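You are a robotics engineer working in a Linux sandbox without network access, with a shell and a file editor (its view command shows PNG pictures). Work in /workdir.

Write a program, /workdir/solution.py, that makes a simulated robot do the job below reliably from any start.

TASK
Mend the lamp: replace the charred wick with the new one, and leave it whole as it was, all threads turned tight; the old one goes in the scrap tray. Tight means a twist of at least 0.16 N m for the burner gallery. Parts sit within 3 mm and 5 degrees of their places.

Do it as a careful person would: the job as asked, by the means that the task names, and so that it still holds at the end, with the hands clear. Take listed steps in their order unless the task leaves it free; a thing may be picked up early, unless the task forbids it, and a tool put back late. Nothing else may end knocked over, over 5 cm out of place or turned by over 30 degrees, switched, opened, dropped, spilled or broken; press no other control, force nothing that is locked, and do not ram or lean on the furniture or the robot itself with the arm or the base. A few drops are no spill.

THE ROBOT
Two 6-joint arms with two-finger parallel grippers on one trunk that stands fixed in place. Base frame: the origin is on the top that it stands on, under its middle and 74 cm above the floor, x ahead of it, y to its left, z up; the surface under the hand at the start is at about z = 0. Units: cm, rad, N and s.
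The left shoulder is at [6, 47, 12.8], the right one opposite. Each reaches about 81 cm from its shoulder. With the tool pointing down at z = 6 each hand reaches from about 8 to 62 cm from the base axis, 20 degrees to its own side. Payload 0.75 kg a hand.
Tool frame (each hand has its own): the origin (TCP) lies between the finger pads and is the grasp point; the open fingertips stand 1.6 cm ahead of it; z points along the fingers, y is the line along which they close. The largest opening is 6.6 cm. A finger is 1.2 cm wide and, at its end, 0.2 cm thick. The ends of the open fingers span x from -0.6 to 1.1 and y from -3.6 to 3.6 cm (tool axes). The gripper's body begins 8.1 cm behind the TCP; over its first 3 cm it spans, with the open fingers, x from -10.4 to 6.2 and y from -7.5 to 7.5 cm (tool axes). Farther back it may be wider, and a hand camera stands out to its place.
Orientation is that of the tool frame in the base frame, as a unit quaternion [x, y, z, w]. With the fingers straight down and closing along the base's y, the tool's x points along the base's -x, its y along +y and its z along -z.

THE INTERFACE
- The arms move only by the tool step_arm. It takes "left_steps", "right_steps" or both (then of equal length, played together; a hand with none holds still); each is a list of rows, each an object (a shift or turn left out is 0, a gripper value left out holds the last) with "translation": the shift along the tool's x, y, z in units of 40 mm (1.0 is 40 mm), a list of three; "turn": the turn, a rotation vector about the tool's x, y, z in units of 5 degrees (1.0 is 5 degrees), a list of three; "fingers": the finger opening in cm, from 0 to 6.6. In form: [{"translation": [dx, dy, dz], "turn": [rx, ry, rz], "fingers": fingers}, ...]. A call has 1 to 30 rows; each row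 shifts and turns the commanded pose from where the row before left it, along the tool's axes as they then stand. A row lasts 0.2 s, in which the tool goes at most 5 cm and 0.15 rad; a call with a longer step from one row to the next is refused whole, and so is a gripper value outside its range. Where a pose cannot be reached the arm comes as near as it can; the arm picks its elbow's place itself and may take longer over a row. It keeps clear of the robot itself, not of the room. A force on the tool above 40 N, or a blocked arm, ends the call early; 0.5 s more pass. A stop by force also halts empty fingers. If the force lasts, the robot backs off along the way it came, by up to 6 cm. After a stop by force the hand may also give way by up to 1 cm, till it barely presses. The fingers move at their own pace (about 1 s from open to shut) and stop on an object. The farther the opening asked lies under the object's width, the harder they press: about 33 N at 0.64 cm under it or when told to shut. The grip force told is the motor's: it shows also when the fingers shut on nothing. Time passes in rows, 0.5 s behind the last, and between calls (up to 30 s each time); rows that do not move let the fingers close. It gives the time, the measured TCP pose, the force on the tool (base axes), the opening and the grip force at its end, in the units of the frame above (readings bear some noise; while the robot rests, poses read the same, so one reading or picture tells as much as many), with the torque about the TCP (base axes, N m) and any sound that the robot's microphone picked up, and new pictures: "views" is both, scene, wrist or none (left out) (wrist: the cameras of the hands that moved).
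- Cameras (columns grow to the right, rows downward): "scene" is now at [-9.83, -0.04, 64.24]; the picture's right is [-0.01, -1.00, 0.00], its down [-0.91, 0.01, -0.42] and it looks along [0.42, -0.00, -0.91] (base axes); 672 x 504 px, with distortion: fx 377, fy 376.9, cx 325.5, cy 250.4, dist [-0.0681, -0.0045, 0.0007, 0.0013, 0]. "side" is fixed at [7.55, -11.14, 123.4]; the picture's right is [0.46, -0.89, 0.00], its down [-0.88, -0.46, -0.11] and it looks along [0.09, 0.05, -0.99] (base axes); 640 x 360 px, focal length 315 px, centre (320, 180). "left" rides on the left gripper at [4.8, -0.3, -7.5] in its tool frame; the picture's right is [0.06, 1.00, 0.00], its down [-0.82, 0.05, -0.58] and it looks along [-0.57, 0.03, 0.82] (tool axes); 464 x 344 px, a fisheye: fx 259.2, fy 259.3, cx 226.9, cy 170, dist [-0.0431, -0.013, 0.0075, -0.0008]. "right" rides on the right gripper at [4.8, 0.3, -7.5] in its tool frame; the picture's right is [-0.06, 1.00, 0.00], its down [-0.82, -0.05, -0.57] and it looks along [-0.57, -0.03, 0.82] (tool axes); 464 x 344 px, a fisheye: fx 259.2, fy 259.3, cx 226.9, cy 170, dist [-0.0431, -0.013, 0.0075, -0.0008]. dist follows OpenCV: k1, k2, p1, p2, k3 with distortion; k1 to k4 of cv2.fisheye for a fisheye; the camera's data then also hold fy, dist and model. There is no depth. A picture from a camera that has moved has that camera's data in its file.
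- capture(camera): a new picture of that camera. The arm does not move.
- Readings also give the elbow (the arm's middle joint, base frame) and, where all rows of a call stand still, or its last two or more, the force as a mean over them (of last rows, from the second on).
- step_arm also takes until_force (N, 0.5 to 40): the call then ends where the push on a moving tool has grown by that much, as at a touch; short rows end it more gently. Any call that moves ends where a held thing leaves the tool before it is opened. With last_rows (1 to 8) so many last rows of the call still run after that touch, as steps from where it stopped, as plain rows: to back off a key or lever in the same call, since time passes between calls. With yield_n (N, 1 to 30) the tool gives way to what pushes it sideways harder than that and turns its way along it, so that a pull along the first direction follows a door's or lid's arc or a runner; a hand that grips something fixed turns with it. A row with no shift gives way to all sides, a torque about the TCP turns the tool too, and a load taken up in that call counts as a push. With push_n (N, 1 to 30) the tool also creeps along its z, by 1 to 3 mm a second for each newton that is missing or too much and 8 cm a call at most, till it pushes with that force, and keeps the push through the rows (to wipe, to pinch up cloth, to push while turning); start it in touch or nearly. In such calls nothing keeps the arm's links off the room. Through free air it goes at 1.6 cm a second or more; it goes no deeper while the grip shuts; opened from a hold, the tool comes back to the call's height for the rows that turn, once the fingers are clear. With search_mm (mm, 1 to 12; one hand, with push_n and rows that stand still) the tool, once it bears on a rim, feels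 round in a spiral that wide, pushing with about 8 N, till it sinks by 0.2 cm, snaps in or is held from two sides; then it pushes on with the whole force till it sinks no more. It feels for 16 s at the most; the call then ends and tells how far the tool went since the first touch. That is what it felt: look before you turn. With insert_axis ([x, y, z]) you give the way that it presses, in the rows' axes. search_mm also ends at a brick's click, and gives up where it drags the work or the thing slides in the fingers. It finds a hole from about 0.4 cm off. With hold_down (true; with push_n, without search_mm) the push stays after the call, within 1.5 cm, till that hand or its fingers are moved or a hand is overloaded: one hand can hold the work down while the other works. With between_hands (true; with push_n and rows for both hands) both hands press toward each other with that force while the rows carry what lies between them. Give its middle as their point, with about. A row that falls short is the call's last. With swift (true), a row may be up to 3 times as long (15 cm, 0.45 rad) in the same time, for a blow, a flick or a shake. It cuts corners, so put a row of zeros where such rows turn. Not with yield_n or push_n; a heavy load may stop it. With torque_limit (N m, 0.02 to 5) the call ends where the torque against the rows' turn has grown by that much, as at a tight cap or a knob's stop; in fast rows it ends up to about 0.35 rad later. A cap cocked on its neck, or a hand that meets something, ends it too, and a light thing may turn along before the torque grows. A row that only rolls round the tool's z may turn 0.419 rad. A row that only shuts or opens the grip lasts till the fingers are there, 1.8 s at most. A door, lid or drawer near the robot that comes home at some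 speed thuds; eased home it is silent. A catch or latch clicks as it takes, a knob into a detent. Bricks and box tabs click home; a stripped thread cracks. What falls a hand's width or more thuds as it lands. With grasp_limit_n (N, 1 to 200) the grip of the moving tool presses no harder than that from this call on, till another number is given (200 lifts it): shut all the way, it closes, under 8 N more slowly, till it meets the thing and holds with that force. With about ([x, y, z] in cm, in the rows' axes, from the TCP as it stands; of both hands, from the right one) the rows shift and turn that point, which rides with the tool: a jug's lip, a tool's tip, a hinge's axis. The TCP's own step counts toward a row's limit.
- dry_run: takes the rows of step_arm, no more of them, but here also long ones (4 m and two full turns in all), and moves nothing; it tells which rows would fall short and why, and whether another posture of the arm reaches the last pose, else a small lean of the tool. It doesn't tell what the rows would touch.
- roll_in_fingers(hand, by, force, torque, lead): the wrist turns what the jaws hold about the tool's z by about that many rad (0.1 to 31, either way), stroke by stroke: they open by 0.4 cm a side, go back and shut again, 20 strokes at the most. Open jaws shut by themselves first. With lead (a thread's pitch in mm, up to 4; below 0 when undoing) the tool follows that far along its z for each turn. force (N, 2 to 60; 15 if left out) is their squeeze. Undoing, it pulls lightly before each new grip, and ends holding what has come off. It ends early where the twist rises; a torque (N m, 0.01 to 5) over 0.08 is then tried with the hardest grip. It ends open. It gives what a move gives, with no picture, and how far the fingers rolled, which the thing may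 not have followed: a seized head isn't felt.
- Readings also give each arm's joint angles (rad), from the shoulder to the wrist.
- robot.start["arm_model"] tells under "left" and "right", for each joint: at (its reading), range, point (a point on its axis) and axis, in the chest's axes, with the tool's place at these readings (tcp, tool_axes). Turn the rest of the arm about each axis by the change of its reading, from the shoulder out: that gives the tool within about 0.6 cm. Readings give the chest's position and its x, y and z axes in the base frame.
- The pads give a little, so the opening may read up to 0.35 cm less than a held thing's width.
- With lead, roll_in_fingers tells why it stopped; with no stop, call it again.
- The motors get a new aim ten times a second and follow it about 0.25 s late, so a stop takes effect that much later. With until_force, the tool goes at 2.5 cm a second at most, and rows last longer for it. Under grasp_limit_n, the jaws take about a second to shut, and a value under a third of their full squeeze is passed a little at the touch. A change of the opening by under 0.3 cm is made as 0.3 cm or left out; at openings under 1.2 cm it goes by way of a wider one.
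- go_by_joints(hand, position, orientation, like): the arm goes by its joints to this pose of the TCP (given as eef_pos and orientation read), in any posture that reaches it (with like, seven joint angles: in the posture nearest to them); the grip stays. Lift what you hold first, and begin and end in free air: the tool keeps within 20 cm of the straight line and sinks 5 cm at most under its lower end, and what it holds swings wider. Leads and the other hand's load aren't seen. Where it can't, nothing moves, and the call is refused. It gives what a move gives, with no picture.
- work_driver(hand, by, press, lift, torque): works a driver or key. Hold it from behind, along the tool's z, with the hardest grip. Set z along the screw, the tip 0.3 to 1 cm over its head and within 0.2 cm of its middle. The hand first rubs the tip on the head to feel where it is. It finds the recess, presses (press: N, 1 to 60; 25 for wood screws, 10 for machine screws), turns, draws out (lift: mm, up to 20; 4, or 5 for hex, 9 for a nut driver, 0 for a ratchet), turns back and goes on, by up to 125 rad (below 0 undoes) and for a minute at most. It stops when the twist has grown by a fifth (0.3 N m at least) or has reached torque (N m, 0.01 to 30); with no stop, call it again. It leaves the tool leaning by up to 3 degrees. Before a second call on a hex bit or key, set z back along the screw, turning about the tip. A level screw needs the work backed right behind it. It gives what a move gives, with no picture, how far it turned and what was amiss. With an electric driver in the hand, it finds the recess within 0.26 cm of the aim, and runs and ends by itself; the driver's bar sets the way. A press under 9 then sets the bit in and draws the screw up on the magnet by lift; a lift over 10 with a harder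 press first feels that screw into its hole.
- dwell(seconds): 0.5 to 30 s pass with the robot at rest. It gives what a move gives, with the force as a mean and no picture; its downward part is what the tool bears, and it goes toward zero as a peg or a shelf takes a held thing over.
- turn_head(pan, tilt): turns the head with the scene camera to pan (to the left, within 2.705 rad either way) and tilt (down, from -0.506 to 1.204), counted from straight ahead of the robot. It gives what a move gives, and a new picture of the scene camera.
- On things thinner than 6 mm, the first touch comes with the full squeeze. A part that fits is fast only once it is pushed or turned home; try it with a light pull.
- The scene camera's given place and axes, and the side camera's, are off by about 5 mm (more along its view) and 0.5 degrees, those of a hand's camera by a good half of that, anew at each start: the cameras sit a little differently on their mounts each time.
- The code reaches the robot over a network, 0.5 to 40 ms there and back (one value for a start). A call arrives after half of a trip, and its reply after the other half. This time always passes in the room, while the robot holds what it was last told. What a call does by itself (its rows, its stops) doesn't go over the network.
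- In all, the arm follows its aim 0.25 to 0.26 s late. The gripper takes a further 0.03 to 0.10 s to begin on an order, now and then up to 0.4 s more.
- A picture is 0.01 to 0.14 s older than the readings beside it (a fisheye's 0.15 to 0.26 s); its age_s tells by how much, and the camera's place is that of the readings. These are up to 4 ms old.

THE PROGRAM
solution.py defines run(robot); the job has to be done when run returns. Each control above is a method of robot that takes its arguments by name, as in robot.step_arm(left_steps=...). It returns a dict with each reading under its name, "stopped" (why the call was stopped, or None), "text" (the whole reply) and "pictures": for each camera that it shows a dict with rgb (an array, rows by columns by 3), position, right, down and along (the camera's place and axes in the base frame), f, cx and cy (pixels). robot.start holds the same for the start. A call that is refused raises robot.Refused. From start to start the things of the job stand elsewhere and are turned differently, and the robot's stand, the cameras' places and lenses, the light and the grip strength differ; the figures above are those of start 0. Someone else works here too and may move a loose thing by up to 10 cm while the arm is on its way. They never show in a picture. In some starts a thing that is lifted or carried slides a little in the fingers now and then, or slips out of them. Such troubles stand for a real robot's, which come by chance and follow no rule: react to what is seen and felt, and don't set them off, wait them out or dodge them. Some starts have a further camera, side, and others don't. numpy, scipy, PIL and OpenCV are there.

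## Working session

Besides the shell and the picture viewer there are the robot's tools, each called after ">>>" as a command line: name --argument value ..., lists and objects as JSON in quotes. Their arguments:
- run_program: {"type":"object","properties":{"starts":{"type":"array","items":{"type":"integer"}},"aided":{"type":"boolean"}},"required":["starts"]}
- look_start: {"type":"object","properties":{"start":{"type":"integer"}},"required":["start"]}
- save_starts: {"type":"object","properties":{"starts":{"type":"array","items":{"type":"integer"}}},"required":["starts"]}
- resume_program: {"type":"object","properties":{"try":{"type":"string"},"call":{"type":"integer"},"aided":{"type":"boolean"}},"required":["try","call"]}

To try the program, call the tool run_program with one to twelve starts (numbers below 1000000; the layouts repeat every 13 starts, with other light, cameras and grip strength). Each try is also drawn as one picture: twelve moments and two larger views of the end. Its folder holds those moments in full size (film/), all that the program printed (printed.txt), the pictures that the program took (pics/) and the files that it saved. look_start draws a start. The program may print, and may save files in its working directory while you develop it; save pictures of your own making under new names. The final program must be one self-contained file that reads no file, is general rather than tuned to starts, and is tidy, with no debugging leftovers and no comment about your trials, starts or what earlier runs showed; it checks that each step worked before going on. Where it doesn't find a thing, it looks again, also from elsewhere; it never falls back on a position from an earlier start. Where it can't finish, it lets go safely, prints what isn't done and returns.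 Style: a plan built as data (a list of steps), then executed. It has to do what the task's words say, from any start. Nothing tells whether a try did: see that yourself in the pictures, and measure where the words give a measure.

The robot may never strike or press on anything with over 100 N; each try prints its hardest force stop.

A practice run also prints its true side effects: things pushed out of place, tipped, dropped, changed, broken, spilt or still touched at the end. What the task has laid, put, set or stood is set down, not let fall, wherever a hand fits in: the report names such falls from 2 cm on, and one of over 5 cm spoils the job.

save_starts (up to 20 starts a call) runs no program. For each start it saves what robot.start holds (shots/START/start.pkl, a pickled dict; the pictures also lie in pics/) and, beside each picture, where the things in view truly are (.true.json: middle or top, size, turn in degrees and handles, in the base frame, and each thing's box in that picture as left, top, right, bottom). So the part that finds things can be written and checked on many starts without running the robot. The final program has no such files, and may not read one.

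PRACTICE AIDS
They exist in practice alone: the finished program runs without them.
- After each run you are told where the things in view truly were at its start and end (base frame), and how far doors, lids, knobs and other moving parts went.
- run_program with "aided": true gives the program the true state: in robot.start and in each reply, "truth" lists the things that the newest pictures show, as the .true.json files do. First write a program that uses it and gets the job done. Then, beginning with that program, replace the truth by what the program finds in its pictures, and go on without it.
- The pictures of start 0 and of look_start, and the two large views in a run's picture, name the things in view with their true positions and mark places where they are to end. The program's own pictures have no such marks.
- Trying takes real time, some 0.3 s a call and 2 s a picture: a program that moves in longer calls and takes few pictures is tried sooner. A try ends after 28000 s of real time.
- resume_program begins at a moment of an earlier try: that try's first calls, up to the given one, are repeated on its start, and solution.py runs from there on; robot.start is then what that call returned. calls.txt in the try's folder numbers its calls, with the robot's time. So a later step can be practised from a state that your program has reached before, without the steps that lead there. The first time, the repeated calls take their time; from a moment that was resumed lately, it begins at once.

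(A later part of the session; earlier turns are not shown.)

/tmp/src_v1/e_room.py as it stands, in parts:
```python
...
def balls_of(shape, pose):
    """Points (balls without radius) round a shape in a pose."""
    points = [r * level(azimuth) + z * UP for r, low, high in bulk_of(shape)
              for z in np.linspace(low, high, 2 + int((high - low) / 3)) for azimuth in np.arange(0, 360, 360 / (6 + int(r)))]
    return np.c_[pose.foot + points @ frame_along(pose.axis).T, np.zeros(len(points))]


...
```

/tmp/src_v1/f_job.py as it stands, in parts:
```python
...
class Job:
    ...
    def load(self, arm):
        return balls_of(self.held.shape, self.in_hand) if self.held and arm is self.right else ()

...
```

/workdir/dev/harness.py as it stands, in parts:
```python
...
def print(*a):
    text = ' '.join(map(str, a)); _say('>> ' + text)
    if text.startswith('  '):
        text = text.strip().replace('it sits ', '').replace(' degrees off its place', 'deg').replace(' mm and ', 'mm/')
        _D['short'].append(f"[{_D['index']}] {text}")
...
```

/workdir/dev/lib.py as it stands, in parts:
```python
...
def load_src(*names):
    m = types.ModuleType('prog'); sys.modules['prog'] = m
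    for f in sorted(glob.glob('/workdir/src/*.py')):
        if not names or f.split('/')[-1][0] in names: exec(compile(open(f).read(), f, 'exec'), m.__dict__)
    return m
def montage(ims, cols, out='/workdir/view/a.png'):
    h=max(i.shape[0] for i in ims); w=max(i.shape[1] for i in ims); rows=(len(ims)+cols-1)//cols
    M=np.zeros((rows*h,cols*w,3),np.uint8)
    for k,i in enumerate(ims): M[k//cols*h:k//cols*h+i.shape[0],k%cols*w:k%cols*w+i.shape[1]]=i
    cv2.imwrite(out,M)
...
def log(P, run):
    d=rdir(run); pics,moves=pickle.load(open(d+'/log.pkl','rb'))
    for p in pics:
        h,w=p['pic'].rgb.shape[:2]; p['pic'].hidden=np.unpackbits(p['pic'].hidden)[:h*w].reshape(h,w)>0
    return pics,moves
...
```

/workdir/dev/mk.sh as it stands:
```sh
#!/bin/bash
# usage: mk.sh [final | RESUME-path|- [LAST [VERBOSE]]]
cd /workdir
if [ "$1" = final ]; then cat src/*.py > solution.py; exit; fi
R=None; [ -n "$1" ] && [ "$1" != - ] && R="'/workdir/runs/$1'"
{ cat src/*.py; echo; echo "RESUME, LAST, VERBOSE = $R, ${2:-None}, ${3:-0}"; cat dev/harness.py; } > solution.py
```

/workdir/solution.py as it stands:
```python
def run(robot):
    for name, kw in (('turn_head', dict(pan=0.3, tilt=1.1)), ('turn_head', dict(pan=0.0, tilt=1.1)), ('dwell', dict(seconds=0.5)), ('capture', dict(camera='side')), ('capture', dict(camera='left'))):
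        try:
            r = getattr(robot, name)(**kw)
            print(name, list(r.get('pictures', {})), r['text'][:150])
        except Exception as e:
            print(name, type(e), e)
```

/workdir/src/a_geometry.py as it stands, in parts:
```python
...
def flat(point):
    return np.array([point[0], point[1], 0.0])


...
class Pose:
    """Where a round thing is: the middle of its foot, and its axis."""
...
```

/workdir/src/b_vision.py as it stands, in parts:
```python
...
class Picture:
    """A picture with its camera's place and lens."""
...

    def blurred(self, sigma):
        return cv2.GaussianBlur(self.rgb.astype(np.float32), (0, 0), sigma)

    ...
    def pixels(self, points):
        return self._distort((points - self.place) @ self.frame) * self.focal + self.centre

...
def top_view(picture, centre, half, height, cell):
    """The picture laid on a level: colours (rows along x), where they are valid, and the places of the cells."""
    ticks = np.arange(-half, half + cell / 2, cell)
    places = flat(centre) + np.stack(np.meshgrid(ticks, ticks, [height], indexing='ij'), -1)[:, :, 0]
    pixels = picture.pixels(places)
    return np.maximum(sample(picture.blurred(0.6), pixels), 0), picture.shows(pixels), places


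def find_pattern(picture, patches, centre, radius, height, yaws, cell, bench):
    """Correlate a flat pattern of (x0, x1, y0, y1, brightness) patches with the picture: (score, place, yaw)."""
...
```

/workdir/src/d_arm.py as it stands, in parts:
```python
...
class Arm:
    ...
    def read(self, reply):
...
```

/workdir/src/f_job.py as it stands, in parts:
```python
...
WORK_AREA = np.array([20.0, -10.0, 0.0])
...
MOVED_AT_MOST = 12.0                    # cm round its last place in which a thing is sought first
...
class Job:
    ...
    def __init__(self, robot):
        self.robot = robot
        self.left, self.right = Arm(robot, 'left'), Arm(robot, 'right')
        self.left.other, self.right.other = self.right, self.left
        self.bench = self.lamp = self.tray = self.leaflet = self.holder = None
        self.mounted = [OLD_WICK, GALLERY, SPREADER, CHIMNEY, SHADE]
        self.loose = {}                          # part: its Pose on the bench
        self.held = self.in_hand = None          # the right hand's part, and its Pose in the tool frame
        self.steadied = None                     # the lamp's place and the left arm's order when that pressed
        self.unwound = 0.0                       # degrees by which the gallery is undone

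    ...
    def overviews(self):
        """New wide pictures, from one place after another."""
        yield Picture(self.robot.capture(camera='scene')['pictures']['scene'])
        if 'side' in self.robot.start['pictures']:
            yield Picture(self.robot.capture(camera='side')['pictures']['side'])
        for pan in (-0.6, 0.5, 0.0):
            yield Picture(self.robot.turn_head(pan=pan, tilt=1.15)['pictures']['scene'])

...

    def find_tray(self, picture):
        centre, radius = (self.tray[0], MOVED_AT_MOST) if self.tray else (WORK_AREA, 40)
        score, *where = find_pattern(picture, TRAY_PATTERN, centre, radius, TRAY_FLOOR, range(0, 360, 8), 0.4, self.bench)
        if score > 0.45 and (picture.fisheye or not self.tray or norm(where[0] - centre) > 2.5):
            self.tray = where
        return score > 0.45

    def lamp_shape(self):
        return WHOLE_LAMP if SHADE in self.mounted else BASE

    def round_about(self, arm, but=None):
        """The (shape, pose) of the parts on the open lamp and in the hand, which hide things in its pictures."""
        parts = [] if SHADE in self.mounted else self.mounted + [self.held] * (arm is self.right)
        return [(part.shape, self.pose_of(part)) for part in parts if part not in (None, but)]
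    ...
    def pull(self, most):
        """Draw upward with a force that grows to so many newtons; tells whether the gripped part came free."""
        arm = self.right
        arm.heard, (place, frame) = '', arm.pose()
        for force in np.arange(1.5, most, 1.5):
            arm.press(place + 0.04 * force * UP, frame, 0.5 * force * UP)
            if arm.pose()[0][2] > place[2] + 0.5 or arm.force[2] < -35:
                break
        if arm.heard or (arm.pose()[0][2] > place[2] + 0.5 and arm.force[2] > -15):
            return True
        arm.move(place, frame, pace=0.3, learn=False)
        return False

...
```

```bash
cd /workdir && tail -3 runs/002_start0/calls.txt; grep -n "head\|Traceback\|Refused" runs/002_start0/printed.txt | cut -c1-200 | tail; ls runs/002_start0/pics | tail -5; python - <<'EOF'
import pickle,glob
for s in range(0,33):
    st=pickle.load(open(f'/workdir/shots/{s}/start.pkl','rb')); print(s,[k for k in st if 'head' in k], st.get('head pan, tilt'), 'side' in st['pictures'], [round(v,1) for v in st['pictures']['scene']['position']], [round(v,2) for v in st['pictures']['scene']['along']])
EOF
```

```text
12 11.4 s step_arm
13 12.9 s turn_head
14 13.0 s capture
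1:['stopped', 'text', 't', 'left_eef_pos', 'left_orientation', 'left_contact_force', 'left_torque', 'left_gripper_width', 'left_finger_force', 'left_joint angles', 'left_elbow', 'right_eef_pos', 'righ
3:['Refused', 'start']
29:head pan, tilt: [-0.007, 1.141]
58:head pan, tilt: [-0.7, 0.7]
011_scene.png
013_scene.json
013_scene.png
014_right.json
014_right.png
0 ['head pan, tilt'] [-0.007, 1.141] True [np.float64(-9.8), np.float64(-0.0), np.float64(64.2)] [np.float64(0.42), np.float64(-0.0), np.float64(-0.91)]
1 ['head pan, tilt'] [-0.25, 1.082] True [np.float64(-9.6), np.float64(-1.6), np.float64(64.6)] [np.float64(0.46), np.float64(-0.12), np.float64(-0.88)]
2 ['head pan, tilt'] [-0.204, 1.025] True [np.float64(-9.1), np.float64(-1.4), np.float64(65.0)] [np.float64(0.51), np.float64(-0.1), np.float64(-0.85)]
3 ['head pan, tilt'] [-0.178, 1.065] True [np.float64(-9.3), np.float64(-1.2), np.float64(64.6)] [np.float64(0.48), np.float64(-0.09), np.float64(-0.87)]
4 ['head pan, tilt'] [0.094, 1.136] True [np.float64(-9.8), np.float64(0.6), np.float64(64.3)] [np.float64(0.42), np.float64(0.04), np.float64(-0.91)]
5 ['head pan, tilt'] [-0.314, 1.155] True [np.float64(-10.2), np.float64(-1.9), np.float64(64.2)] [np.float64(0.38), np.float64(-0.12), np.float64(-0.91)]
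6 ['head pan, tilt'] [-0.344, 1.107] True [np.float64(-10.0), np.float64(-2.2), np.float64(64.4)] [np.float64(0.42), np.float64(-0.15), np.float64(-0.89)]
7 [] None True [np.float64(-18.6), np.float64(-26.7), np.float64(118.4)] [np.float64(0.35), np.float64(0.13), np.float64(-0.93)]
8 ['head pan, tilt'] [0.005, 1.176] True [np.float64(-10.1), np.float64(0.0), np.float64(64.0)] [np.float64(0.38), np.float64(0.0), np.float64(-0.92)]
9 ['head pan, tilt'] [-0.323, 1.185] True [np.float64(-10.5), np.float64(-1.8), np.float64(64.0)] [np.float64(0.36), np.float64(-0.12), np.float64(-0.93)]
10 ['head pan, tilt'] [-0.187, 1.155] True [np.float64(-10.0), np.float64(-1.1), np.float64(64.1)] [np.float64(0.4), np.float64(-0.07), np.float64(-0.92)]
11 ['head pan, tilt'] [-0.663, 1.052] True [np.float64(-10.6), np.float64(-4.2), np.float64(64.8)] [np.float64(0.39), np.float64(-0.31), np.float64(-0.87)]
12 ['head pan, tilt'] [0.105, 1.18] True [np.float64(-10.2), np.float64(0.6), np.float64(64.0)] [np.float64(0.38), np.float64(0.04), np.float64(-0.92)]
13 ['head pan, tilt'] [-0.274, 1.185] True [np.float64(-10.4), np.float64(-1.6), np.float64(64.0)] [np.float64(0.36), np.float64(-0.1), np.float64(-0.93)]
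14 ['head pan, tilt'] [-0.632, 1.031] True [np.float64(-10.4), np.float64(-4.1), np.float64(65.0)] [np.float64(0.41), np.float64(-0.3), np.float64(-0.86)]
15 ['head pan, tilt'] [-0.668, 1.007] True [np.float64(-10.4), np.float64(-4.4), np.float64(65.1)] [np.float64(0.42), np.float64(-0.33), np.float64(-0.84)]
16 ['head pan, tilt'] [0.023, 1.059] True [np.float64(-9.2), np.float64(0.2), np.float64(64.8)] [np.float64(0.49), np.float64(0.01), np.float64(-0.87)]
17 ['head pan, tilt'] [0.093, 1.201] True [np.float64(-10.3), np.float64(0.5), np.float64(63.9)] [np.float64(0.36), np.float64(0.03), np.float64(-0.93)]
18 ['head pan, tilt'] [-0.169, 1.108] True [np.float64(-9.7), np.float64(-1.1), np.float64(64.4)] [np.float64(0.44), np.float64(-0.08), np.float64(-0.89)]
19 ['head pan, tilt'] [-0.506, 1.115] True [np.float64(-10.4), np.float64(-3.1), np.float64(64.4)] [np.float64(0.39), np.float64(-0.21), np.float64(-0.9)]
20 ['head pan, tilt'] [-0.274, 1.084] True [np.float64(-9.7), np.float64(-1.8), np.float64(64.6)] [np.float64(0.45), np.float64(-0.13), np.float64(-0.88)]
21 ['head pan, tilt'] [-0.297, 1.072] True [np.float64(-9.6), np.float64(-2.0), np.float64(64.7)] [np.float64(0.46), np.float64(-0.14), np.float64(-0.88)]
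22 ['head pan, tilt'] [-0.098, 1.176] True [np.float64(-10.1), np.float64(-0.6), np.float64(64.0)] [np.float64(0.38), np.float64(-0.04), np.float64(-0.92)]
23 ['head pan, tilt'] [-0.148, 1.175] True [np.float64(-10.2), np.float64(-0.9), np.float64(64.0)] [np.float64(0.38), np.float64(-0.06), np.float64(-0.92)]
24 ['head pan, tilt'] [-0.613, 1.108] True [np.float64(-10.8), np.float64(-3.7), np.float64(64.4)] [np.float64(0.37), np.float64(-0.26), np.float64(-0.89)]
25 ['head pan, tilt'] [-0.204, 1.075] True [np.float64(-9.5), np.float64(-1.4), np.float64(64.7)] [np.float64(0.47), np.float64(-0.1), np.float64(-0.88)]
26 ['head pan, tilt'] [-0.443, 1.119] True [np.float64(-10.3), np.float64(-2.7), np.float64(64.4)] [np.float64(0.39), np.float64(-0.19), np.float64(-0.9)]
27 ['head pan, tilt'] [-0.682, 1.141] True [np.float64(-11.2), np.float64(-3.9), np.float64(64.2)] [np.float64(0.32), np.float64(-0.26), np.float64(-0.91)]
28 ['head pan, tilt'] [-0.625, 1.107] True [np.float64(-10.8), np.float64(-3.8), np.float64(64.5)] [np.float64(0.36), np.float64(-0.26), np.float64(-0.89)]
29 ['head pan, tilt'] [-0.155, 1.105] True [np.float64(-9.6), np.float64(-1.0), np.float64(64.5)] [np.float64(0.44), np.float64(-0.07), np.float64(-0.89)]
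30 ['head pan, tilt'] [-0.356, 1.201] True [np.float64(-10.6), np.float64(-2.0), np.float64(63.9)] [np.float64(0.34), np.float64(-0.13), np.float64(-0.93)]
31 ['head pan, tilt'] [-0.351, 1.04] True [np.float64(-9.5), np.float64(-2.4), np.float64(64.9)] [np.float64(0.48), np.float64(-0.17), np.float64(-0.86)]
32 ['head pan, tilt'] [-0.382, 1.201] True [np.float64(-10.7), np.float64(-2.1), np.float64(63.9)] [np.float64(0.34), np.float64(-0.14), np.float64(-0.93)]
```

```bash
cd /workdir && python - <<'EOF'
f='src/f_job.py'; s=open(f).read()
s=s.replace("""        yield Picture(self.robot.capture(camera='scene')['pictures']['scene'])
        if 'side' in self.robot.start['pictures']:
            yield Picture(self.robot.capture(camera='side')['pictures']['side'])
        for pan in (-0.6, 0.5, 0.0):
""","""        for camera in self.cameras:
            yield Picture(self.robot.capture(camera=camera)['pictures'][camera])
        for pan in self.pans:
""")
s=s.replace("""        self.bench = self.lamp =""","""        self.cameras = [camera for camera in ('scene', 'side') if camera in robot.start['pictures']]
        self.pans = (-0.7, 0.4, -0.2) if 'head pan, tilt' in robot.start else ()
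        self.bench = self.lamp =""")
open(f,'w').write(s)
EOF
dev/mk.sh - None 1
```

```text
(no output)
```

>>> run_program --starts '[1,3,6,8]' --aided true

```text
start 1: the program ran to its end; ended at 787 s after 396 calls; force stops 0; side effects: none; picture: runs/040_start1/film.png
truly, at the start (base frame, cm): lamp base middle [17.1, -6.9, 7.0], turned -99.0 degrees; new wick middle [-2.1, -18.0, 1.8], turned -76.0 degrees; lamp chimney middle [17.1, -6.9, 17.9], turned -99.0 degrees; lamp shade middle [17.1, -6.9, 17.3], turned -99.0 degrees; flame spreader middle [17.1, -6.9, 13.9], turned -99.0 degrees; scrap top [21.6, -27.3, 0.4], turned -114.0 degrees; leaflet middle [45.0, -33.7, 13.3], turned -78.0 degrees; scrap tray middle [21.6, -27.3, 1.1], turned -114.0 degrees
truly, at the end (base frame, cm): lamp base middle [17.1, -6.8, 7.0], turned -99.0 degrees; new wick middle [-2.1, -18.0, 1.8], turned -76.0 degrees; lamp chimney middle [29.5, 7.6, 6.8], turned -107.0 degrees; lamp shade middle [41.5, 2.9, 4.1], turned -119.0 degrees; burner gallery middle [32.8, -5.9, 2.0], turned -146.0 degrees; flame spreader middle [31.3, -38.9, 1.7], turned -157.0 degrees; charred wick middle [21.9, -27.1, 2.2], turned -122.0 degrees; scrap top [21.6, -27.3, 0.4], turned -114.0 degrees; leaflet middle [45.0, -33.7, 13.3], turned -78.0 degrees; scrap tray middle [21.6, -27.3, 1.1], turned -114.0 degrees
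[9] the scrap tray is not seen where it stood | [9] the scrap tray is not seen where it stood | [9] the scrap tray is not seen where it stood | [9] the scrap tray is not seen where it stood
NOT DONE from 9 396 calls 786.9 s, cpu 56

start 3: the program ran to its end; ended at 794 s after 398 calls; force stops 0; side effects: none; picture: runs/040_start3/film.png
truly, at the start (base frame, cm): lamp base middle [19.1, -0.7, 7.0], turned -73.0 degrees; new wick middle [1.4, -8.6, 1.8], turned -101.0 degrees; lamp chimney middle [19.1, -0.7, 17.9], turned -73.0 degrees; lamp shade middle [19.1, -0.7, 17.3], turned -73.0 degrees; burner gallery middle [19.1, -0.7, 11.2], turned -73.0 degrees; flame spreader middle [19.1, -0.7, 13.9], turned -73.0 degrees; scrap top [12.9, -20.6, 0.4], turned -107.0 degrees; leaflet middle [39.9, -39.5, 13.3], turned -87.0 degrees; scrap tray middle [12.9, -20.6, 1.1], turned -107.0 degrees; wooden holder middle [13.3, 26.4, 0.8], turned -114.0 degrees
truly, at the end (base frame, cm): lamp base middle [19.2, -1.1, 7.0], turned -74.0 degrees; new wick middle [1.4, -8.6, 1.8], turned -101.0 degrees; lamp chimney middle [23.3, -37.6, 6.8], turned -119.0 degrees; lamp shade middle [41.5, 0.2, 4.1], turned -95.0 degrees; burner gallery middle [34.0, -9.7, 2.0], turned -125.0 degrees; flame spreader middle [-3.5, -27.7, 1.7], turned -31.0 degrees; charred wick middle [13.2, -20.5, 2.2], turned -72.0 degrees; scrap top [12.9, -20.6, 0.4], turned -107.0 degrees; leaflet middle [39.9, -39.5, 13.3], turned -87.0 degrees; wooden holder middle [13.3, 26.4, 0.8], turned -114.0 degrees
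[9] the scrap tray is not seen where it stood | [9] the scrap tray is not seen where it stood | [9] the scrap tray is not seen where it stood | [9] the scrap tray is not seen where it stood
NOT DONE from 9 398 calls 793.9 s, cpu 55

start 6: the program ran to its end; ended at 786 s after 395 calls; force stops 0; side effects: none; picture: runs/040_start6/film.png
truly, at the start (base frame, cm): lamp base middle [16.2, -2.9, 7.0], turned -82.0 degrees; new wick middle [-3.1, -12.8, 1.8], turned -106.0 degrees; lamp chimney middle [16.2, -2.9, 17.9], turned -82.0 degrees; lamp shade middle [16.2, -2.9, 17.3], turned -82.0 degrees; burner gallery middle [16.2, -2.9, 11.2], turned -82.0 degrees; flame spreader middle [16.2, -2.9, 13.9], turned -82.0 degrees; scrap top [12.3, -20.6, 0.4], turned -91.0 degrees; leaflet middle [40.1, -37.0, 13.3], turned -71.0 degrees; scrap tray middle [12.3, -20.6, 1.1], turned -91.0 degrees; wooden holder middle [12.5, 26.7, 0.8], turned -71.0 degrees
truly, at the end (base frame, cm): lamp base middle [16.3, -3.2, 7.0], turned -81.0 degrees; new wick middle [-3.1, -12.8, 1.8], turned -106.0 degrees; lamp chimney middle [22.7, -35.3, 6.8], turned -125.0 degrees; lamp shade middle [39.3, 4.1, 4.1], turned -102.0 degrees; burner gallery middle [34.5, -7.4, 2.0], turned -141.0 degrees; flame spreader middle [-3.4, -27.9, 1.7], turned -42.0 degrees; charred wick middle [12.6, -20.2, 2.2], turned -80.0 degrees; scrap top [12.3, -20.6, 0.4], turned -91.0 degrees; leaflet middle [40.1, -37.0, 13.3], turned -71.0 degrees; wooden holder middle [12.5, 26.7, 0.8], turned -71.0 degrees
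[9] the scrap tray is not seen where it stood | [9] the scrap tray is not seen where it stood | [9] the scrap tray is not seen where it stood | [9] the scrap tray is not seen where it stood
NOT DONE from 9 395 calls 786.0 s, cpu 54

start 8: the program ran to its end; ended at 798 s after 405 calls; force stops 0; side effects: none; picture: runs/040_start8/film.png
truly, at the start (base frame, cm): lamp base middle [17.4, 2.5, 7.0], turned -109.0 degrees; new wick middle [-2.7, -14.2, 1.8], turned -124.0 degrees; lamp chimney middle [17.4, 2.5, 17.9], turned -109.0 degrees; lamp shade middle [17.4, 2.5, 17.3], turned -109.0 degrees; burner gallery middle [17.4, 2.5, 11.2], turned -109.0 degrees; flame spreader middle [17.4, 2.5, 13.9], turned -109.0 degrees; scrap top [19.4, -19.3, 0.4], turned -76.0 degrees; scrap tray middle [19.4, -19.3, 1.1], turned -76.0 degrees; leaflet middle [40.7, -38.4, 13.3], turned -96.0 degrees; wooden holder middle [-3.2, 15.0, 0.8], turned -65.0 degrees
truly, at the end (base frame, cm): lamp base middle [17.6, 2.2, 7.0], turned -111.0 degrees; new wick middle [-2.7, -14.2, 1.8], turned -124.0 degrees; lamp chimney middle [23.1, -36.8, 6.8], turned -158.0 degrees; lamp shade middle [45.1, 3.4, 4.1], turned -135.0 degrees; burner gallery middle [35.9, -5.1, 2.0], turned -167.0 degrees; flame spreader middle [-4.7, -29.6, 1.7], turned -65.0 degrees; charred wick middle [19.7, -19.6, 2.2], turned -123.0 degrees; scrap top [19.4, -19.3, 0.4], turned -76.0 degrees; leaflet middle [40.7, -38.4, 13.3], turned -96.0 degrees
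[9] the scrap tray is not seen where it stood | [9] the scrap tray is not seen where it stood | [9] the scrap tray is not seen where it stood | [9] the scrap tray is not seen where it stood
NOT DONE from 9 405 calls 798.1 s, cpu 56
```

```bash
cd /workdir/dev; for s in 1 3 6 8; do sed -n '/^== 9/,$p' ../runs/040_start$s/detail.txt | grep "pattern" | cut -c1-100 | head -6; echo; done; cat > t2.py <<'EOF'
from lib import *
P=load_src(); ims=[]
for s in (1,3,6,8):
    pics,_=log(P,f'40/{s}'); ids=[i for i,p in enumerate(pics) if 'scrap' in p['step'] and p['side']=='right' and not p['held'] and 'scrap tray' in p['truth']]
    for i in ids[0],ids[-3]:
        pic=pics[i]['pic']; t=pics[i]['truth']['scrap tray']
        c,v,pl=P.top_view(pic,np.array(t['centre']),10,.4,.06)
        ims+= [(c*v[...,None]).clip(0,255).astype(np.uint8)[::-1,::-1,::-1]]
montage(ims,4)
EOF
python t2.py
```

```text
     pattern tray 0.60 [ 21.2 -27.2   0. ] 248 | err [-0.4  0.1] yaw -114.0
     pattern tray 0.63 [ 21.6 -27.2   0. ] 248 | err [-0.   0.1] yaw -114.0
     pattern tray 0.28 [ 11.6 -25.2   0. ] 72 | err [-10.    2.1] yaw -114.0
     pattern tray 0.27 [ 12.8 -23.2   0. ] 64 | err [-8.8  4.1] yaw -114.0
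     pattern tray 0.28 [ 11.6 -25.2   0. ] 64 | err [-10.    2.1] yaw -114.0
     pattern tray 0.38 [ 15.2 -37.2   0. ] 336 | err [-6.4 -9.9] yaw -114.0

     pattern tray 0.65 [ 13.6 -20.4   0. ] 256 | err [0.7 0.2] yaw -107.0
     pattern tray 0.66 [ 13.6 -20.8   0. ] 256 | err [ 0.7 -0.2] yaw -107.0
     pattern tray 0.29 [  3.6 -19.6   0. ] 72 | err [-9.3  1. ] yaw -107.0
     pattern tray 0.29 [  4.4 -17.2   0. ] 72 | err [-8.5  3.4] yaw -107.0
     pattern tray 0.29 [  3.6 -19.6   0. ] 72 | err [-9.3  1. ] yaw -107.0
     pattern tray 0.33 [ 20.4 -28.8   0. ] 168 | err [ 7.5 -8.2] yaw -107.0

     pattern tray 0.63 [ 12.  -20.4   0. ] 272 | err [-0.3  0.2] yaw -91.0
     pattern tray 0.69 [ 12.4 -20.8   0. ] 272 | err [ 0.1 -0.2] yaw -91.0
     pattern tray 0.39 [ 9.2 -8.8  0. ] 184 | err [-3.1 11.8] yaw -91.0
     pattern tray 0.38 [ 8.  -9.2  0. ] 184 | err [-4.3 11.4] yaw -91.0
     pattern tray 0.40 [ 9.2 -8.8  0. ] 184 | err [-3.1 11.8] yaw -91.0
     pattern tray 0.32 [ 9.2 -8.8  0. ] 104 | err [-3.1 11.8] yaw -91.0

     pattern tray 0.61 [ 19.6 -19.6   0. ] 288 | err [ 0.2 -0.3] yaw -76.0
     pattern tray 0.65 [ 18.8 -19.2   0. ] 280 | err [-0.6  0.1] yaw -76.0
     pattern tray 0.29 [16.8 -8.   0. ] 200 | err [-2.6 11.3] yaw -76.0
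     pattern tray 0.32 [16.8 -8.   0. ] 192 | err [-2.6 11.3] yaw -76.0
     pattern tray 0.30 [16.8 -8.   0. ] 200 | err [-2.6 11.3] yaw -76.0
     pattern tray 0.32 [ 28.4 -11.6   0. ] 208 | err [9.  7.7] yaw -76.0
```

View /workdir/view/a.png

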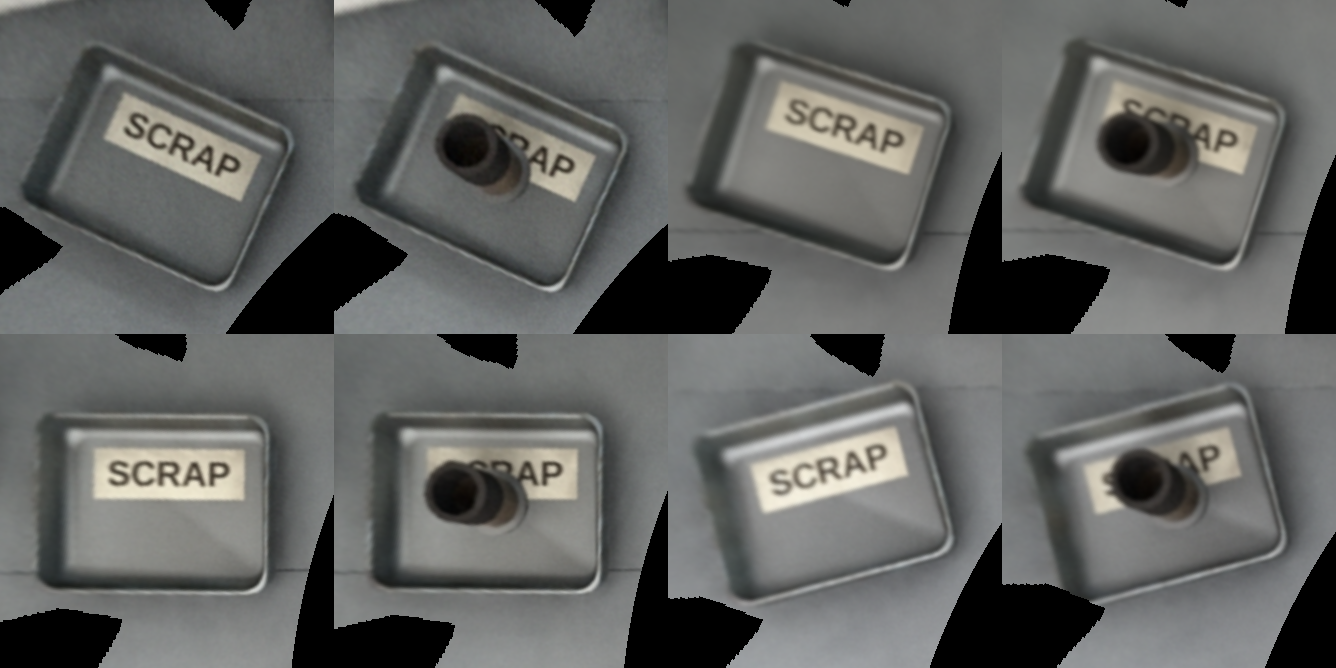

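```bash
cd /workdir && python - <<'EOF'
f='src/b_vision.py'; s=open(f).read()
s=s.replace("""    def blurred(self, sigma):""","""    def without(self, clouds):
        \"\"\"The picture with the hulls of some clouds of points masked.\"\"\"
        other, mask = copy.copy(self), self.hidden.astype(np.uint8)
        for points in clouds:
            if ((points - self.place) @ self.frame[:, 2] > 1).all():
                cv2.fillConvexPoly(mask, cv2.convexHull(np.round(self.pixels(points)).astype(np.int32)), 1)
        other.hidden = mask > 0
        return other

    def blurred(self, sigma):""")
open(f,'w').write(s)
f='src/f_job.py'; s=open(f).read()
s=s.replace("""        score, *where = find_pattern(picture, TRAY_PATTERN""","""        picture = picture.without(balls_of(part.shape, pose)[:, :3] for part, pose in self.loose.items())
        score, *where = find_pattern(picture, TRAY_PATTERN""")
s=s.replace("for force in np.arange(1.5, most, 1.5):","for force in np.arange(4.5, most, 1.5):")
open(f,'w').write(s)
EOF
cd dev; cat > t3.py <<'EOF'
from lib import *
P=load_src(); UP=P.UP
for s in (1,3,6,8):
    pics,_=log(P,f'40/{s}'); ids=[i for i,p in enumerate(pics) if 'scrap' in p['step'] and not p['held'] and 'scrap tray' in p['truth']]
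    bench=pickle.load(open(f'/workdir/shots/{s}/scan2.pkl','rb'))[1]
    for i in ids[2:7]:
        pic=pics[i]['pic']; t=pics[i]['truth']['scrap tray']; w=pics[i]['truth'].get('charred wick')
        if not w: continue
        out=[]
        for grow in (1,1.25):
          for off in ([0,0,0],[.3,.3,0]):
            pose=P.Pose(np.array(w['centre'])-1.8*UP+off,UP); b=P.balls_of(P.OLD_WICK.shape,pose)[:,:3]; b=b.mean(0)+(b-b.mean(0))*grow
            r=P.find_pattern(pic.without([b]),P.TRAY_PATTERN,P.flat(t['centre']),12,.4,range(0,360,8),.4,bench); out.append(f"{r[0]:.2f} {(r[1]-t['centre'])[:2].round(1)}")
        print(s,i,pics[i]['side'],out)
EOF
python t3.py
```

```text
1 40 right ['0.43 [-0.4 -0. ]', '0.42 [-0.4 -0. ]', '0.43 [-0.4 -0. ]', '0.42 [-0.4 -0. ]']
1 41 right ['0.46 [-0.4 -0. ]', '0.45 [-0.4 -0. ]', '0.45 [-0.4 -0. ]', '0.44 [-0.4 -0. ]']
1 42 right ['0.44 [-0.4 -0. ]', '0.43 [-0.4 -0. ]', '0.43 [-0.4 -0. ]', '0.43 [-0.4 -0. ]']
1 43 wide ['0.49 [-0. -0.]', '0.48 [-0.4 -0. ]', '0.47 [-0. -0.]', '0.47 [-0. -0.]']
1 44 right ['0.45 [-0.4 -0. ]', '0.43 [-0.4 -0. ]', '0.44 [-0.4 -0. ]', '0.43 [-0.4 -0. ]']
3 40 right ['0.49 [0.8 0.4]', '0.50 [0.8 0.4]', '0.49 [0.8 0.4]', '0.49 [ 0.8 -0. ]']
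3 41 right ['0.52 [0.8 0.4]', '0.52 [ 0.8 -0. ]', '0.51 [ 0.8 -0. ]', '0.51 [ 0.8 -0. ]']
3 42 right ['0.49 [0.8 0.4]', '0.49 [0.8 0.4]', '0.48 [0.8 0.4]', '0.48 [ 0.8 -0. ]']
3 43 wide ['0.48 [ 0.8 -0. ]', '0.50 [ 0.8 -0. ]', '0.49 [ 0.8 -0. ]', '0.49 [ 0.8 -0. ]']
3 44 right ['0.49 [0.8 0.4]', '0.49 [0.8 0.4]', '0.49 [0.8 0.4]', '0.49 [0.8 0.4]']
6 40 right ['0.50 [-0. -0.]', '0.47 [-0. -0.]', '0.48 [-0. -0.]', '0.48 [-0. -0.]']
6 41 right ['0.52 [-0. -0.]', '0.50 [-0. -0.]', '0.50 [-0. -0.]', '0.50 [-0. -0.]']
6 42 right ['0.50 [-0. -0.]', '0.47 [-0. -0.]', '0.49 [-0. -0.]', '0.48 [-0. -0.]']
6 43 wide ['0.56 [-0. -0.]', '0.54 [-0. -0.]', '0.54 [-0. -0.]', '0.54 [-0. -0.]']
6 44 right ['0.50 [-0. -0.]', '0.47 [-0. -0.]', '0.49 [-0. -0.]', '0.49 [-0. -0.]']
8 40 right ['0.45 [-0. -0.]', '0.43 [-0. -0.]', '0.41 [ 0.4 -0. ]', '0.41 [ 0.4 -0. ]']
8 41 right ['0.48 [ 0.4 -0. ]', '0.46 [ 0.4 -0. ]', '0.44 [ 0.4 -0. ]', '0.44 [ 0.4 -0. ]']
8 42 right ['0.46 [-0. -0.]', '0.44 [-0. -0.]', '0.42 [-0. -0.]', '0.42 [-0. -0.]']
8 43 wide ['0.46 [-0.8  0.4]', '0.45 [-0.8  0.4]', '0.45 [-0.8  0.4]', '0.44 [-0.8  0.4]']
8 44 right ['0.45 [-0. -0.]', '0.44 [-0. -0.]', '0.42 [ 0.4 -0. ]', '0.41 [ 0.4 -0. ]']
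```

```bash
cd /workdir && python - <<'EOF'
import re
f='src/f_job.py'; s=open(f).read()
a=s.index("    def find_tray"); b=s.index("    def lamp_shape")
s=s[:a]+'''    def find_tray(self, picture):
        """Tell whether the tray is seen. Less is asked of the match where the tray stood before."""
        picture = picture.without(balls_of(part.shape, pose)[:, :3] for part, pose in self.loose.items())
        centre = self.tray[0] if self.tray else WORK_AREA
        for radius, least in [(MOVED_AT_MOST, 0.48), (1.5, 0.35)] if self.tray else [(40, 0.45)]:
            score, *where = find_pattern(picture, TRAY_PATTERN, centre, radius, TRAY_FLOOR, range(0, 360, 8), 0.4, self.bench)
            if score > least:
                if picture.fisheye or not self.tray or norm(where[0] - centre) > 2.5:
                    self.tray = where
                return True
        return False

'''+s[b:]
open(f,'w').write(s)
EOF
dev/mk.sh - None 1
```

```text
(no output)
```

>>> run_program --starts '[11,6]' --aided true

```text
start 11: the program ran to its end; ended at 1435 s after 859 calls; force stops 0; side effects: none; picture: runs/041_start11/film.png
truly, at the start (base frame, cm): lamp base middle [16.4, -13.2, 7.0], turned -89.0 degrees; new wick middle [6.1, -25.1, 1.8], turned -91.0 degrees; lamp chimney middle [16.4, -13.2, 17.9], turned -89.0 degrees; lamp shade middle [16.4, -13.2, 17.3], turned -89.0 degrees; burner gallery middle [16.4, -13.2, 11.2], turned -89.0 degrees; flame spreader middle [16.4, -13.2, 13.9], turned -89.0 degrees; scrap top [19.0, -31.1, 0.4], turned -99.0 degrees; leaflet middle [43.7, -38.0, 13.3], turned -94.0 degrees; scrap tray middle [19.0, -31.1, 1.1], turned -99.0 degrees
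truly, at the end (base frame, cm): lamp base middle [16.7, -13.9, 7.0], turned -88.0 degrees; new wick middle [16.6, -13.9, 12.2], turned -107.0 degrees; lamp chimney middle [16.7, -13.9, 17.9], turned -93.0 degrees; lamp shade middle [16.6, -13.8, 17.3], turned -92.0 degrees; burner gallery middle [16.7, -13.9, 11.2], turned -100.0 degrees; flame spreader middle [16.7, -13.9, 13.9], turned -70.0 degrees; charred wick middle [18.8, -31.1, 2.2], turned -110.0 degrees; scrap top [19.0, -31.1, 0.4], turned -99.0 degrees; leaflet middle [43.7, -38.0, 13.3], turned -94.0 degrees; scrap tray middle [19.0, -31.1, 1.1], turned -99.0 degrees
[10] 0.7mm/0.4deg | [11] 0.4mm/0.4deg | [12] the twist is 0.34 N m; 0.4mm/0.4deg | [13] 0.7mm/0.8deg | [15] 0.8mm/0.2deg | [16] 1.0mm/0.3deg
ALL DONE 859 calls 1434.7 s, cpu 62

start 6: the program ran to its end; ended at 1576 s after 937 calls; force stops 0; side effects: none; picture: runs/041_start6/film.png
truly, at the start (base frame, cm): lamp base middle [16.2, -2.9, 7.0], turned -82.0 degrees; new wick middle [-3.1, -12.8, 1.8], turned -106.0 degrees; lamp chimney middle [16.2, -2.9, 17.9], turned -82.0 degrees; lamp shade middle [16.2, -2.9, 17.3], turned -82.0 degrees; burner gallery middle [16.2, -2.9, 11.2], turned -82.0 degrees; flame spreader middle [16.2, -2.9, 13.9], turned -82.0 degrees; scrap top [12.3, -20.6, 0.4], turned -91.0 degrees; leaflet middle [40.1, -37.0, 13.3], turned -71.0 degrees; scrap tray middle [12.3, -20.6, 1.1], turned -91.0 degrees; wooden holder middle [12.5, 26.7, 0.8], turned -71.0 degrees
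truly, at the end (base frame, cm): lamp base middle [16.3, -3.4, 7.0], turned -80.0 degrees; new wick middle [16.3, -3.4, 12.2], turned -111.0 degrees; lamp chimney middle [16.3, -3.5, 17.9], turned -84.0 degrees; lamp shade middle [16.3, -3.4, 17.3], turned -82.0 degrees; burner gallery middle [16.3, -3.4, 11.2], turned -108.0 degrees; flame spreader middle [16.3, -3.4, 13.9], turned -82.0 degrees; charred wick middle [12.7, -20.1, 2.2], turned -80.0 degrees; scrap top [12.3, -20.5, 0.4], turned -91.0 degrees; leaflet middle [40.1, -37.0, 13.3], turned -71.0 degrees; wooden holder middle [12.5, 26.7, 0.8], turned -71.0 degrees
[10] 0.9mm/0.5deg | [11] 0.2mm/0.5deg | [12] the twist is 0.30 N m; 0.4mm/0.7deg | [13] 1.0mm/0.4deg | [15] 0.7mm/0.2deg | [16] 2.2mm/0.7deg | [16] 1.0mm/0.2deg
ALL DONE 937 calls 1575.6 s, cpu 64
```

```bash
cd /workdir/dev; cat > lampmove.py <<'EOF'
from lib import *
P=load_src()
for run in sys.argv[1:]:
    pics,_=log(P,run); last=None; out=[]
    for i,p in enumerate(pics):
        t=p['truth'].get('lamp base')
        if t:
            c=np.r_[t['centre'][:2],t['yaw']/10]
            if last is not None and np.abs(c-last).max()>.05: out.append(f"#{i}@{p['call']} {p['step'][:18]} {(c-last).round(1)}")
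            last=c
    print(run,'; '.join(out))
EOF
python lampmove.py 41/11 41/6 40/3 40/8; sed -n '/^== 5/,/^== 6/p;/^== 13/,/^== 14/p' ../runs/041_start11/detail.txt | cut -c1-200;  sed -n '/^== 16/,/^== 17/p' ../runs/041_start6/detail.txt | grep -v "move \[" | cut -c1-200
```

```text
41/11 #23@147 pull the flame spr [0.1 0.  0. ]; #25@151 pull the flame spr [ 0.  -0.1  0.1]; #28@198 unscrew the burner [ 0.  -0.1  0. ]; #29@226 unscrew the burner [ 0.  -0.1  0. ]; #30@253 unscrew the burner [ 0.1 -0.1  0. ]; #33@283 put the burner gal [ 0.  -0.1  0. ]; #37@316 put the charred wi [ 0.  -0.1  0. ]; #52@546 screw the burner g [ 0.1 -0.1  0. ]
41/6 #23@147 pull the flame spr [ 0.  -0.1  0. ]; #27@170 unscrew the burner [ 0.  -0.1  0. ]; #29@228 unscrew the burner [ 0.  -0.1  0.1]; #33@285 put the burner gal [ 0.  -0.1  0. ]; #51@447 put the burner gal [0.  0.  0.1]; #53@497 screw the burner g [ 0.  -0.1  0. ]; #54@544 screw the burner g [0.1 0.  0. ]
40/3 #22@134 pull the flame spr [ 0.  -0.1  0. ]; #26@172 pull the flame spr [ 0.  -0.1  0. ]; #28@207 unscrew the burner [ 0.1 -0.1  0. ]; #30@263 unscrew the burner [ 0.  -0.1  0. ]; #31@295 unscrew the burner [ 0.   0.  -0.1]
40/8 #23@156 pull the flame spr [ 0.1 -0.1 -0.1]; #27@180 unscrew the burner [ 0.  -0.1  0. ]; #29@241 unscrew the burner [ 0.  -0.1  0. ]; #31@301 unscrew the burner [0.1 0.  0. ]; #40@367 put the charred wi [ 0.   0.  -0.1]
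== 5 at call 113 t=245.2 cpu=30
>> hold the lamp's foot
     [117] left travel [16.11 -1.63  5.62] z [ 0.03 -0.87 -0.5 ] q [ 75.  18. 125. -33. -26.  20.] err [ 0.18  0.31 -0.26]
     fit #21 lamp: at [ 16.21 -13.37   6.94] moved [-0.28 -0.72  0.  ] tilt [ 0.15 -0.06] n=389 share=0.87 | err [-0.19 -0.17 -0.06] true tilt 0
     [120] left move [15.97 -6.58  4.31] err [ 0.43 -0.9   0.16] mm F [ 0.28 -3.51 -0.58]
     [122] left move [16.04 -8.74  3.26] err [-0.15  0.28 -0.65] mm F [-0.41  5.63  0.75]
     [126] left feel (-0.6, 0.8) past -0.08 off [ 0.22 -1.02  0.  ] mm F [-1.76  7.78  7.04] w 6.6
     [127] left press -11.0 at [16.05 -8.8   2.63] off [ 0.03 -0.62 -0.09] mm turn [-0.17  0.32  0.26] F [-0.45  3.23 14.37] w 6.6
     [128] left press -17.6 at [15.98 -8.75  2.61] off [-0.63 -0.05 -0.18] mm turn [0.13 0.11 0.01] F [-0.9   2.07 20.8 ] w 6.6
     [129] left press -22.0 at [15.99 -8.71  2.61] off [-0.5   0.31 -0.06] mm turn [ 0.08  0.19 -0.13] F [-2.36  1.03 26.04] w 6.6
== 6 at call 129 t=281.1 cpu=30
== 13 at call 640 t=1107.8 cpu=53
>> press the flame spreader in
     [642] right travel [ 28.06 -40.46   9.52] z [ 0.26 -0.02 -0.97] q [ 23. -28. 144. -13.  50.  29.] err [0.24 0.14 0.28]
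     sight2.0 #55 flame spreader: at [ 29.47 -40.56   1.75] moved [ 0.02  0.01 -0.06] tilt [-0.55  0.03] n=92 share=0.85 | err [0.37 0.54 0.05] true tilt 0
     [645] right move [ 28.97 -40.52   6.08] err [0.48 0.19 0.58] mm F [6.62 2.01 0.45]
     [647] right move [ 29.61 -40.57   3.67] err [ 0.25  0.24 -0.25] mm F [-1.45  1.34 -2.11]
     [649] right jaws (0, 200) -> 3.4 F [ 0.35  2.2  -0.06]
     [650] right move [ 29.67 -40.58   6.15] err [-0.52  1.26  0.6 ] mm F [-0.81  1.   -6.34]
     sight0.8 #56 flame spreader: at [ 29.49 -40.4    4.25] moved [ 0.07  0.01 -0.08] tilt [-0.13 -0.68] n=83 share=0.95 | err [0.39 0.5  0.05] true tilt 1
     [653] right travel [ 16.74 -13.24  19.18] z [ 0.08  0.24 -0.97] q [ 74. -10. 111.  -7.  66.  -1.] err [ 0.03 -0.3  -0.34]
     sight0.8 #57 flame spreader: at [ 16.74 -13.75  16.92] moved [-0.   -0.04  0.04] tilt [-1.03  1.61] n=83 share=0.95 | err [ 0.04  0.45 -0.08] true tilt 2
     fit #57 lamp: at [ 16.73 -13.45   6.97] moved [ 0.04 -0.07  0.02] tilt [0.14 0.42] n=355 share=0.96 | err [ 0.03  0.45 -0.03] true tilt 0
     [657] right move [ 16.81 -13.23  18.86] err [ 0.51 -0.37 -0.16] mm F [-1.66 -3.45 -5.22]
     [673] right feel (-0.5, 1.5) past -0.06 off [0.08 0.27 0.  ] mm F [1.37 2.68 8.55] w 3.4
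     [674] right press -8.0 at [ 16.8  -13.23  15.82] off [-0.12 -0.21 -0.02] mm turn [-0.1  -0.12  0.4 ] F [-0.17  1.58 12.49] w 3.4
     [675] right press -10.0 at [ 16.8  -13.23  15.81] off [-0.12 -0.21 -0.1 ] mm turn [-0.1  -0.12  0.4 ] F [ 1.72  3.77 16.29] w 3.4
     [676] right press -12.0 at [ 16.8  -13.22  15.81] off [-0.09 -0.19  0.03] mm turn [ 0.   -0.05  0.32] F [ 1.43  2.19 17.52] w 3.4
     [677] t=1166.7 step_arm stopped=None heard=snap
     [677] right press -14.0 at [ 16.84 -13.25  15.73] off [ 0.3  -0.49 -0.84] mm turn [-0.16  0.04 -0.17] F [ 2.08  3.49 17.76] w 3.4
     [680] right jaws (6.6,) -> 6.6 F [-0.33 -0.15 -2.83]
     [681] right move [ 16.59 -14.01  18.1 ] err [ 0.16 -0.41  0.02] mm F [-0.8  -0.12 -5.79]
     [682] right move [ 16.33 -14.88  21.48] err [-0.46  1.28  0.18] mm F [-0.09 -0.48 -5.19]
     fit #58 lamp: at [ 16.72 -13.47   6.98] moved [-0.03 -0.07  0.01] tilt [0.1  0.69] n=423 share=0.98 | err [ 0.02  0.43 -0.02] true tilt 0
     sight1.0 #58 flame spreader: at [ 16.75 -13.39  13.76] moved [ 0.02  0.   -0.07] tilt [-0.57  0.55] n=96 share=0.91 | err [ 0.05  0.51 -0.14] true tilt 0
>>   it sits 0.7 mm and 0.8 degrees off its place
== 14 at call 683 t=1174.2 cpu=55
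== 16 at call 741 t=1310.9 cpu=58
>> put the shade on
     [742] right travel [37.12  1.89 13.77] z [ 0.23  0.36 -0.91] q [56. 29. 68.  3. 57. -0.] err [0.24 0.09 0.26]
     sight2.0 #66 shade: at [38.54  4.14  3.86] moved [-0.02 -0.02 -0.03] tilt [0.22 0.23] n=221 share=1.00 | err [-0.56  0.04 -0.24] true tilt 0
     [753] right jaws (0, 20) -> 5.75 F [1.65 2.52 0.05]
     sight0.8 #67 shade: at [38.48  4.17  6.44] moved [-0.04 -0.03  0.06] tilt [-0.09  0.39] n=286 share=0.98 | err [-0.62  0.07 -0.26] true tilt 0
     [760] right travel [15.76 -3.73 34.87] z [ 0.09  0.41 -0.91] q [76.  3. 66.  3. 85. -1.] err [-0.28 -0.14  0.2 ]
     sight0.8 #68 shade: at [15.54 -3.6  30.75] moved [ 0.01  0.02 -0.  ] tilt [-0.23 -0.75] n=275 share=0.95 | err [-0.36 -0.1  -0.05] true tilt 1
     [833] right feel (-0.5, 1.5) past -0.01 off [1.05 0.88 0.  ] mm F [0.63 2.01 7.37] w 5.75
     [836] right jaws (6.6,) -> 6.59 F [ 0.12  0.   -1.77]
     [839] right travel [ 12.52 -18.16  30.  ] z [ 0.03  0.14 -0.99] q [ 77. -17.  93.   2.  94.  -0.] err [-0.18 -0.05  0.25]
     fit #69 lamp: at [16.01 -3.46  6.95] moved [ 0.2   0.07 -0.01] tilt [-0.44 -0.41] n=223 share=0.71 | err [-0.29 -0.06 -0.05] true tilt 0
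     fit #69 lamp: at [15.85 -3.61  6.97] moved [-0.17 -0.16  0.02] tilt [-0.33 -0.42] n=72 share=0.88 | err [-0.45 -0.21 -0.03] true tilt 0
     fit #69 shade: at [15.99 -3.54 17.3 ] moved [0.19 0.12 0.03] tilt [0.   0.68] n=140 share=0.76 | err [-0.41 -0.24 -0.  ] true tilt 0
>>   it sits 2.2 mm and 0.7 degrees off its place
     [841] right travel [15.22 -6.28 27.14] z [ 0.09  0.41 -0.91] q [76. -5. 91.  2. 68. -1.] err [ 0.21 -0.02 -0.07]
     fit #70 lamp: at [15.94 -3.42  6.88] moved [ 0.14  0.24 -0.09] tilt [-0.3  -0.39] n=246 share=0.65 | err [-0.36 -0.02 -0.12] true tilt 0
     sight1.0 #70 shade: at [16.   -3.42 17.22] moved [0.09 0.05 0.05] tilt [-0.   -0.16] n=200 share=0.79 | err [-0.4  -0.12 -0.08] true tilt 0
     [847] right jaws (0, 20) -> 5.75 F [2.41 5.67 0.16]
     [848] right press 2.2 at [15.91 -3.68 21.99] off [-0.65 -0.5   0.89] mm turn [0.09 0.07 0.  ] F [-0.79  1.65 -5.37] w 5.75
     [849] right press 3.0 at [15.93 -3.6  22.2 ] off [-0.46  0.22  2.46] mm turn [0.34 0.11 0.08] F [-0.25 -0.03 -6.29] w 5.75
     [850] right press 3.8 at [15.99 -3.54 22.37] off [0.14 0.84 3.57] mm turn [ 0.51 -0.05 -0.04] F [-0.63  0.63 -6.46] w 5.75
     sight0.8 #71 shade: at [15.99 -3.41 30.31] moved [ 0.01 -0.06  0.08] tilt [ 0.13 -0.02] n=276 share=0.95 | err [-0.41 -0.11 -0.09] true tilt 0
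     [858] right travel [15.88 -3.61 34.89] z [ 0.09  0.41 -0.91] q [76.  4. 65.  3. 86. -0.] err [-0.27  0.07  0.04]
     sight0.8 #72 shade: at [15.63 -3.39 30.52] moved [-0.  0.  0.] tilt [ 0.04 -0.1 ] n=276 share=0.95 | err [-0.37 -0.09 -0.08] true tilt 0
     [926] right feel (-0.5, 1.5) past -0.08 off [0.66 0.95 0.  ] mm F [2.2  4.81 7.95] w 5.75
     [929] right jaws (6.6,) -> 6.59 F [-0.13  0.03 -1.65]
     [932] right travel [ 12.59 -18.09  30.  ] z [ 0.03  0.14 -0.99] q [ 76. -17.  93.   2.  94.  -0.] err [ 0.01 -0.09  0.26]
     fit #73 lamp: at [15.81 -3.59  6.97] moved [-0.1  -0.12  0.09] tilt [ 0.01 -0.25] n=289 share=0.91 | err [-0.49 -0.19 -0.03] true tilt 0
     fit #73 lamp: at [15.75 -3.65  7.  ] moved [-0.06 -0.06  0.03] tilt [ 0.03 -0.23] n=78 share=0.92 | err [-0.55 -0.25 -0.  ] true tilt 0
     fit #73 shade: at [15.82 -3.61 17.29] moved [0.07 0.07 0.  ] tilt [0.01 0.19] n=150 share=0.80 | err [-0.48 -0.21 -0.01] true tilt 0
>>   it sits 1.0 mm and 0.2 degrees off its place
== 17 at call 933 t=1558.3 cpu=63
```

```bash
cd /workdir/runs && for d in 040_start1 040_start3 040_start6 040_start8 041_start11 041_start6; do echo $d $(stat -c %y $d/state_0.pkl $d/log.pkl $d/film.png $d/solution.py| cut -c12-19); done; cd ../dev; python - <<'EOF'
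from lib import *
P=load_src()
for run in ('41/11','41/6'):
    pics,moves=log(P,run)
    t=[m for m in moves if 'tight' in m['step'] and m['side']=='right' and not m['learn']]
    print([round(float(m['T'][2]),2) for m in t][-45:])
    print(len(pics))
EOF
```

```text
040_start1 02:14:41 02:29:52 00:00:00 02:14:39
040_start3 02:14:42 02:30:11 00:00:00 02:14:41
040_start6 02:14:42 02:30:15 00:00:00 02:14:41
040_start8 02:14:43 02:30:29 00:00:00 02:14:41
041_start11 02:32:40 03:03:17 00:00:00 02:32:39
041_start6 02:32:40 03:07:33 00:00:00 02:32:39
[0.1, 0.22, 0.16, 0.11, 0.05, 0.22, 0.19, 0.18, 0.15, 0.2, 0.11, 0.18, 0.14, 0.05, 0.11, 0.11, 0.12, 0.19, 0.15, 0.13, 0.16, 0.19, 0.13, 0.14, 0.15, 0.14, 0.15, 0.15, 0.14, 0.18, 0.18, 0.21, 0.09, 0.14, 0.24, 0.11, 0.14, 0.32, 0.37, 0.28, 0.36, 0.33, 0.4, 0.48, 0.1]
69
[0.14, 0.17, 0.17, 0.17, 0.18, 0.16, 0.22, 0.18, 0.19, 0.18, 0.16, 0.14, 0.22, 0.18, 0.11, 0.16, -0.11, 0.17, 0.2, 0.15, 0.16, 0.13, 0.17, 0.15, 0.16, 0.19, 0.14, 0.13, 0.17, 0.12, 0.16, 0.18, 0.16, 0.13, 0.17, 0.18, 0.27, 0.29, 0.28, 0.3, 0.33, 0.35, 0.4, 0.46, -0.03]
75
```

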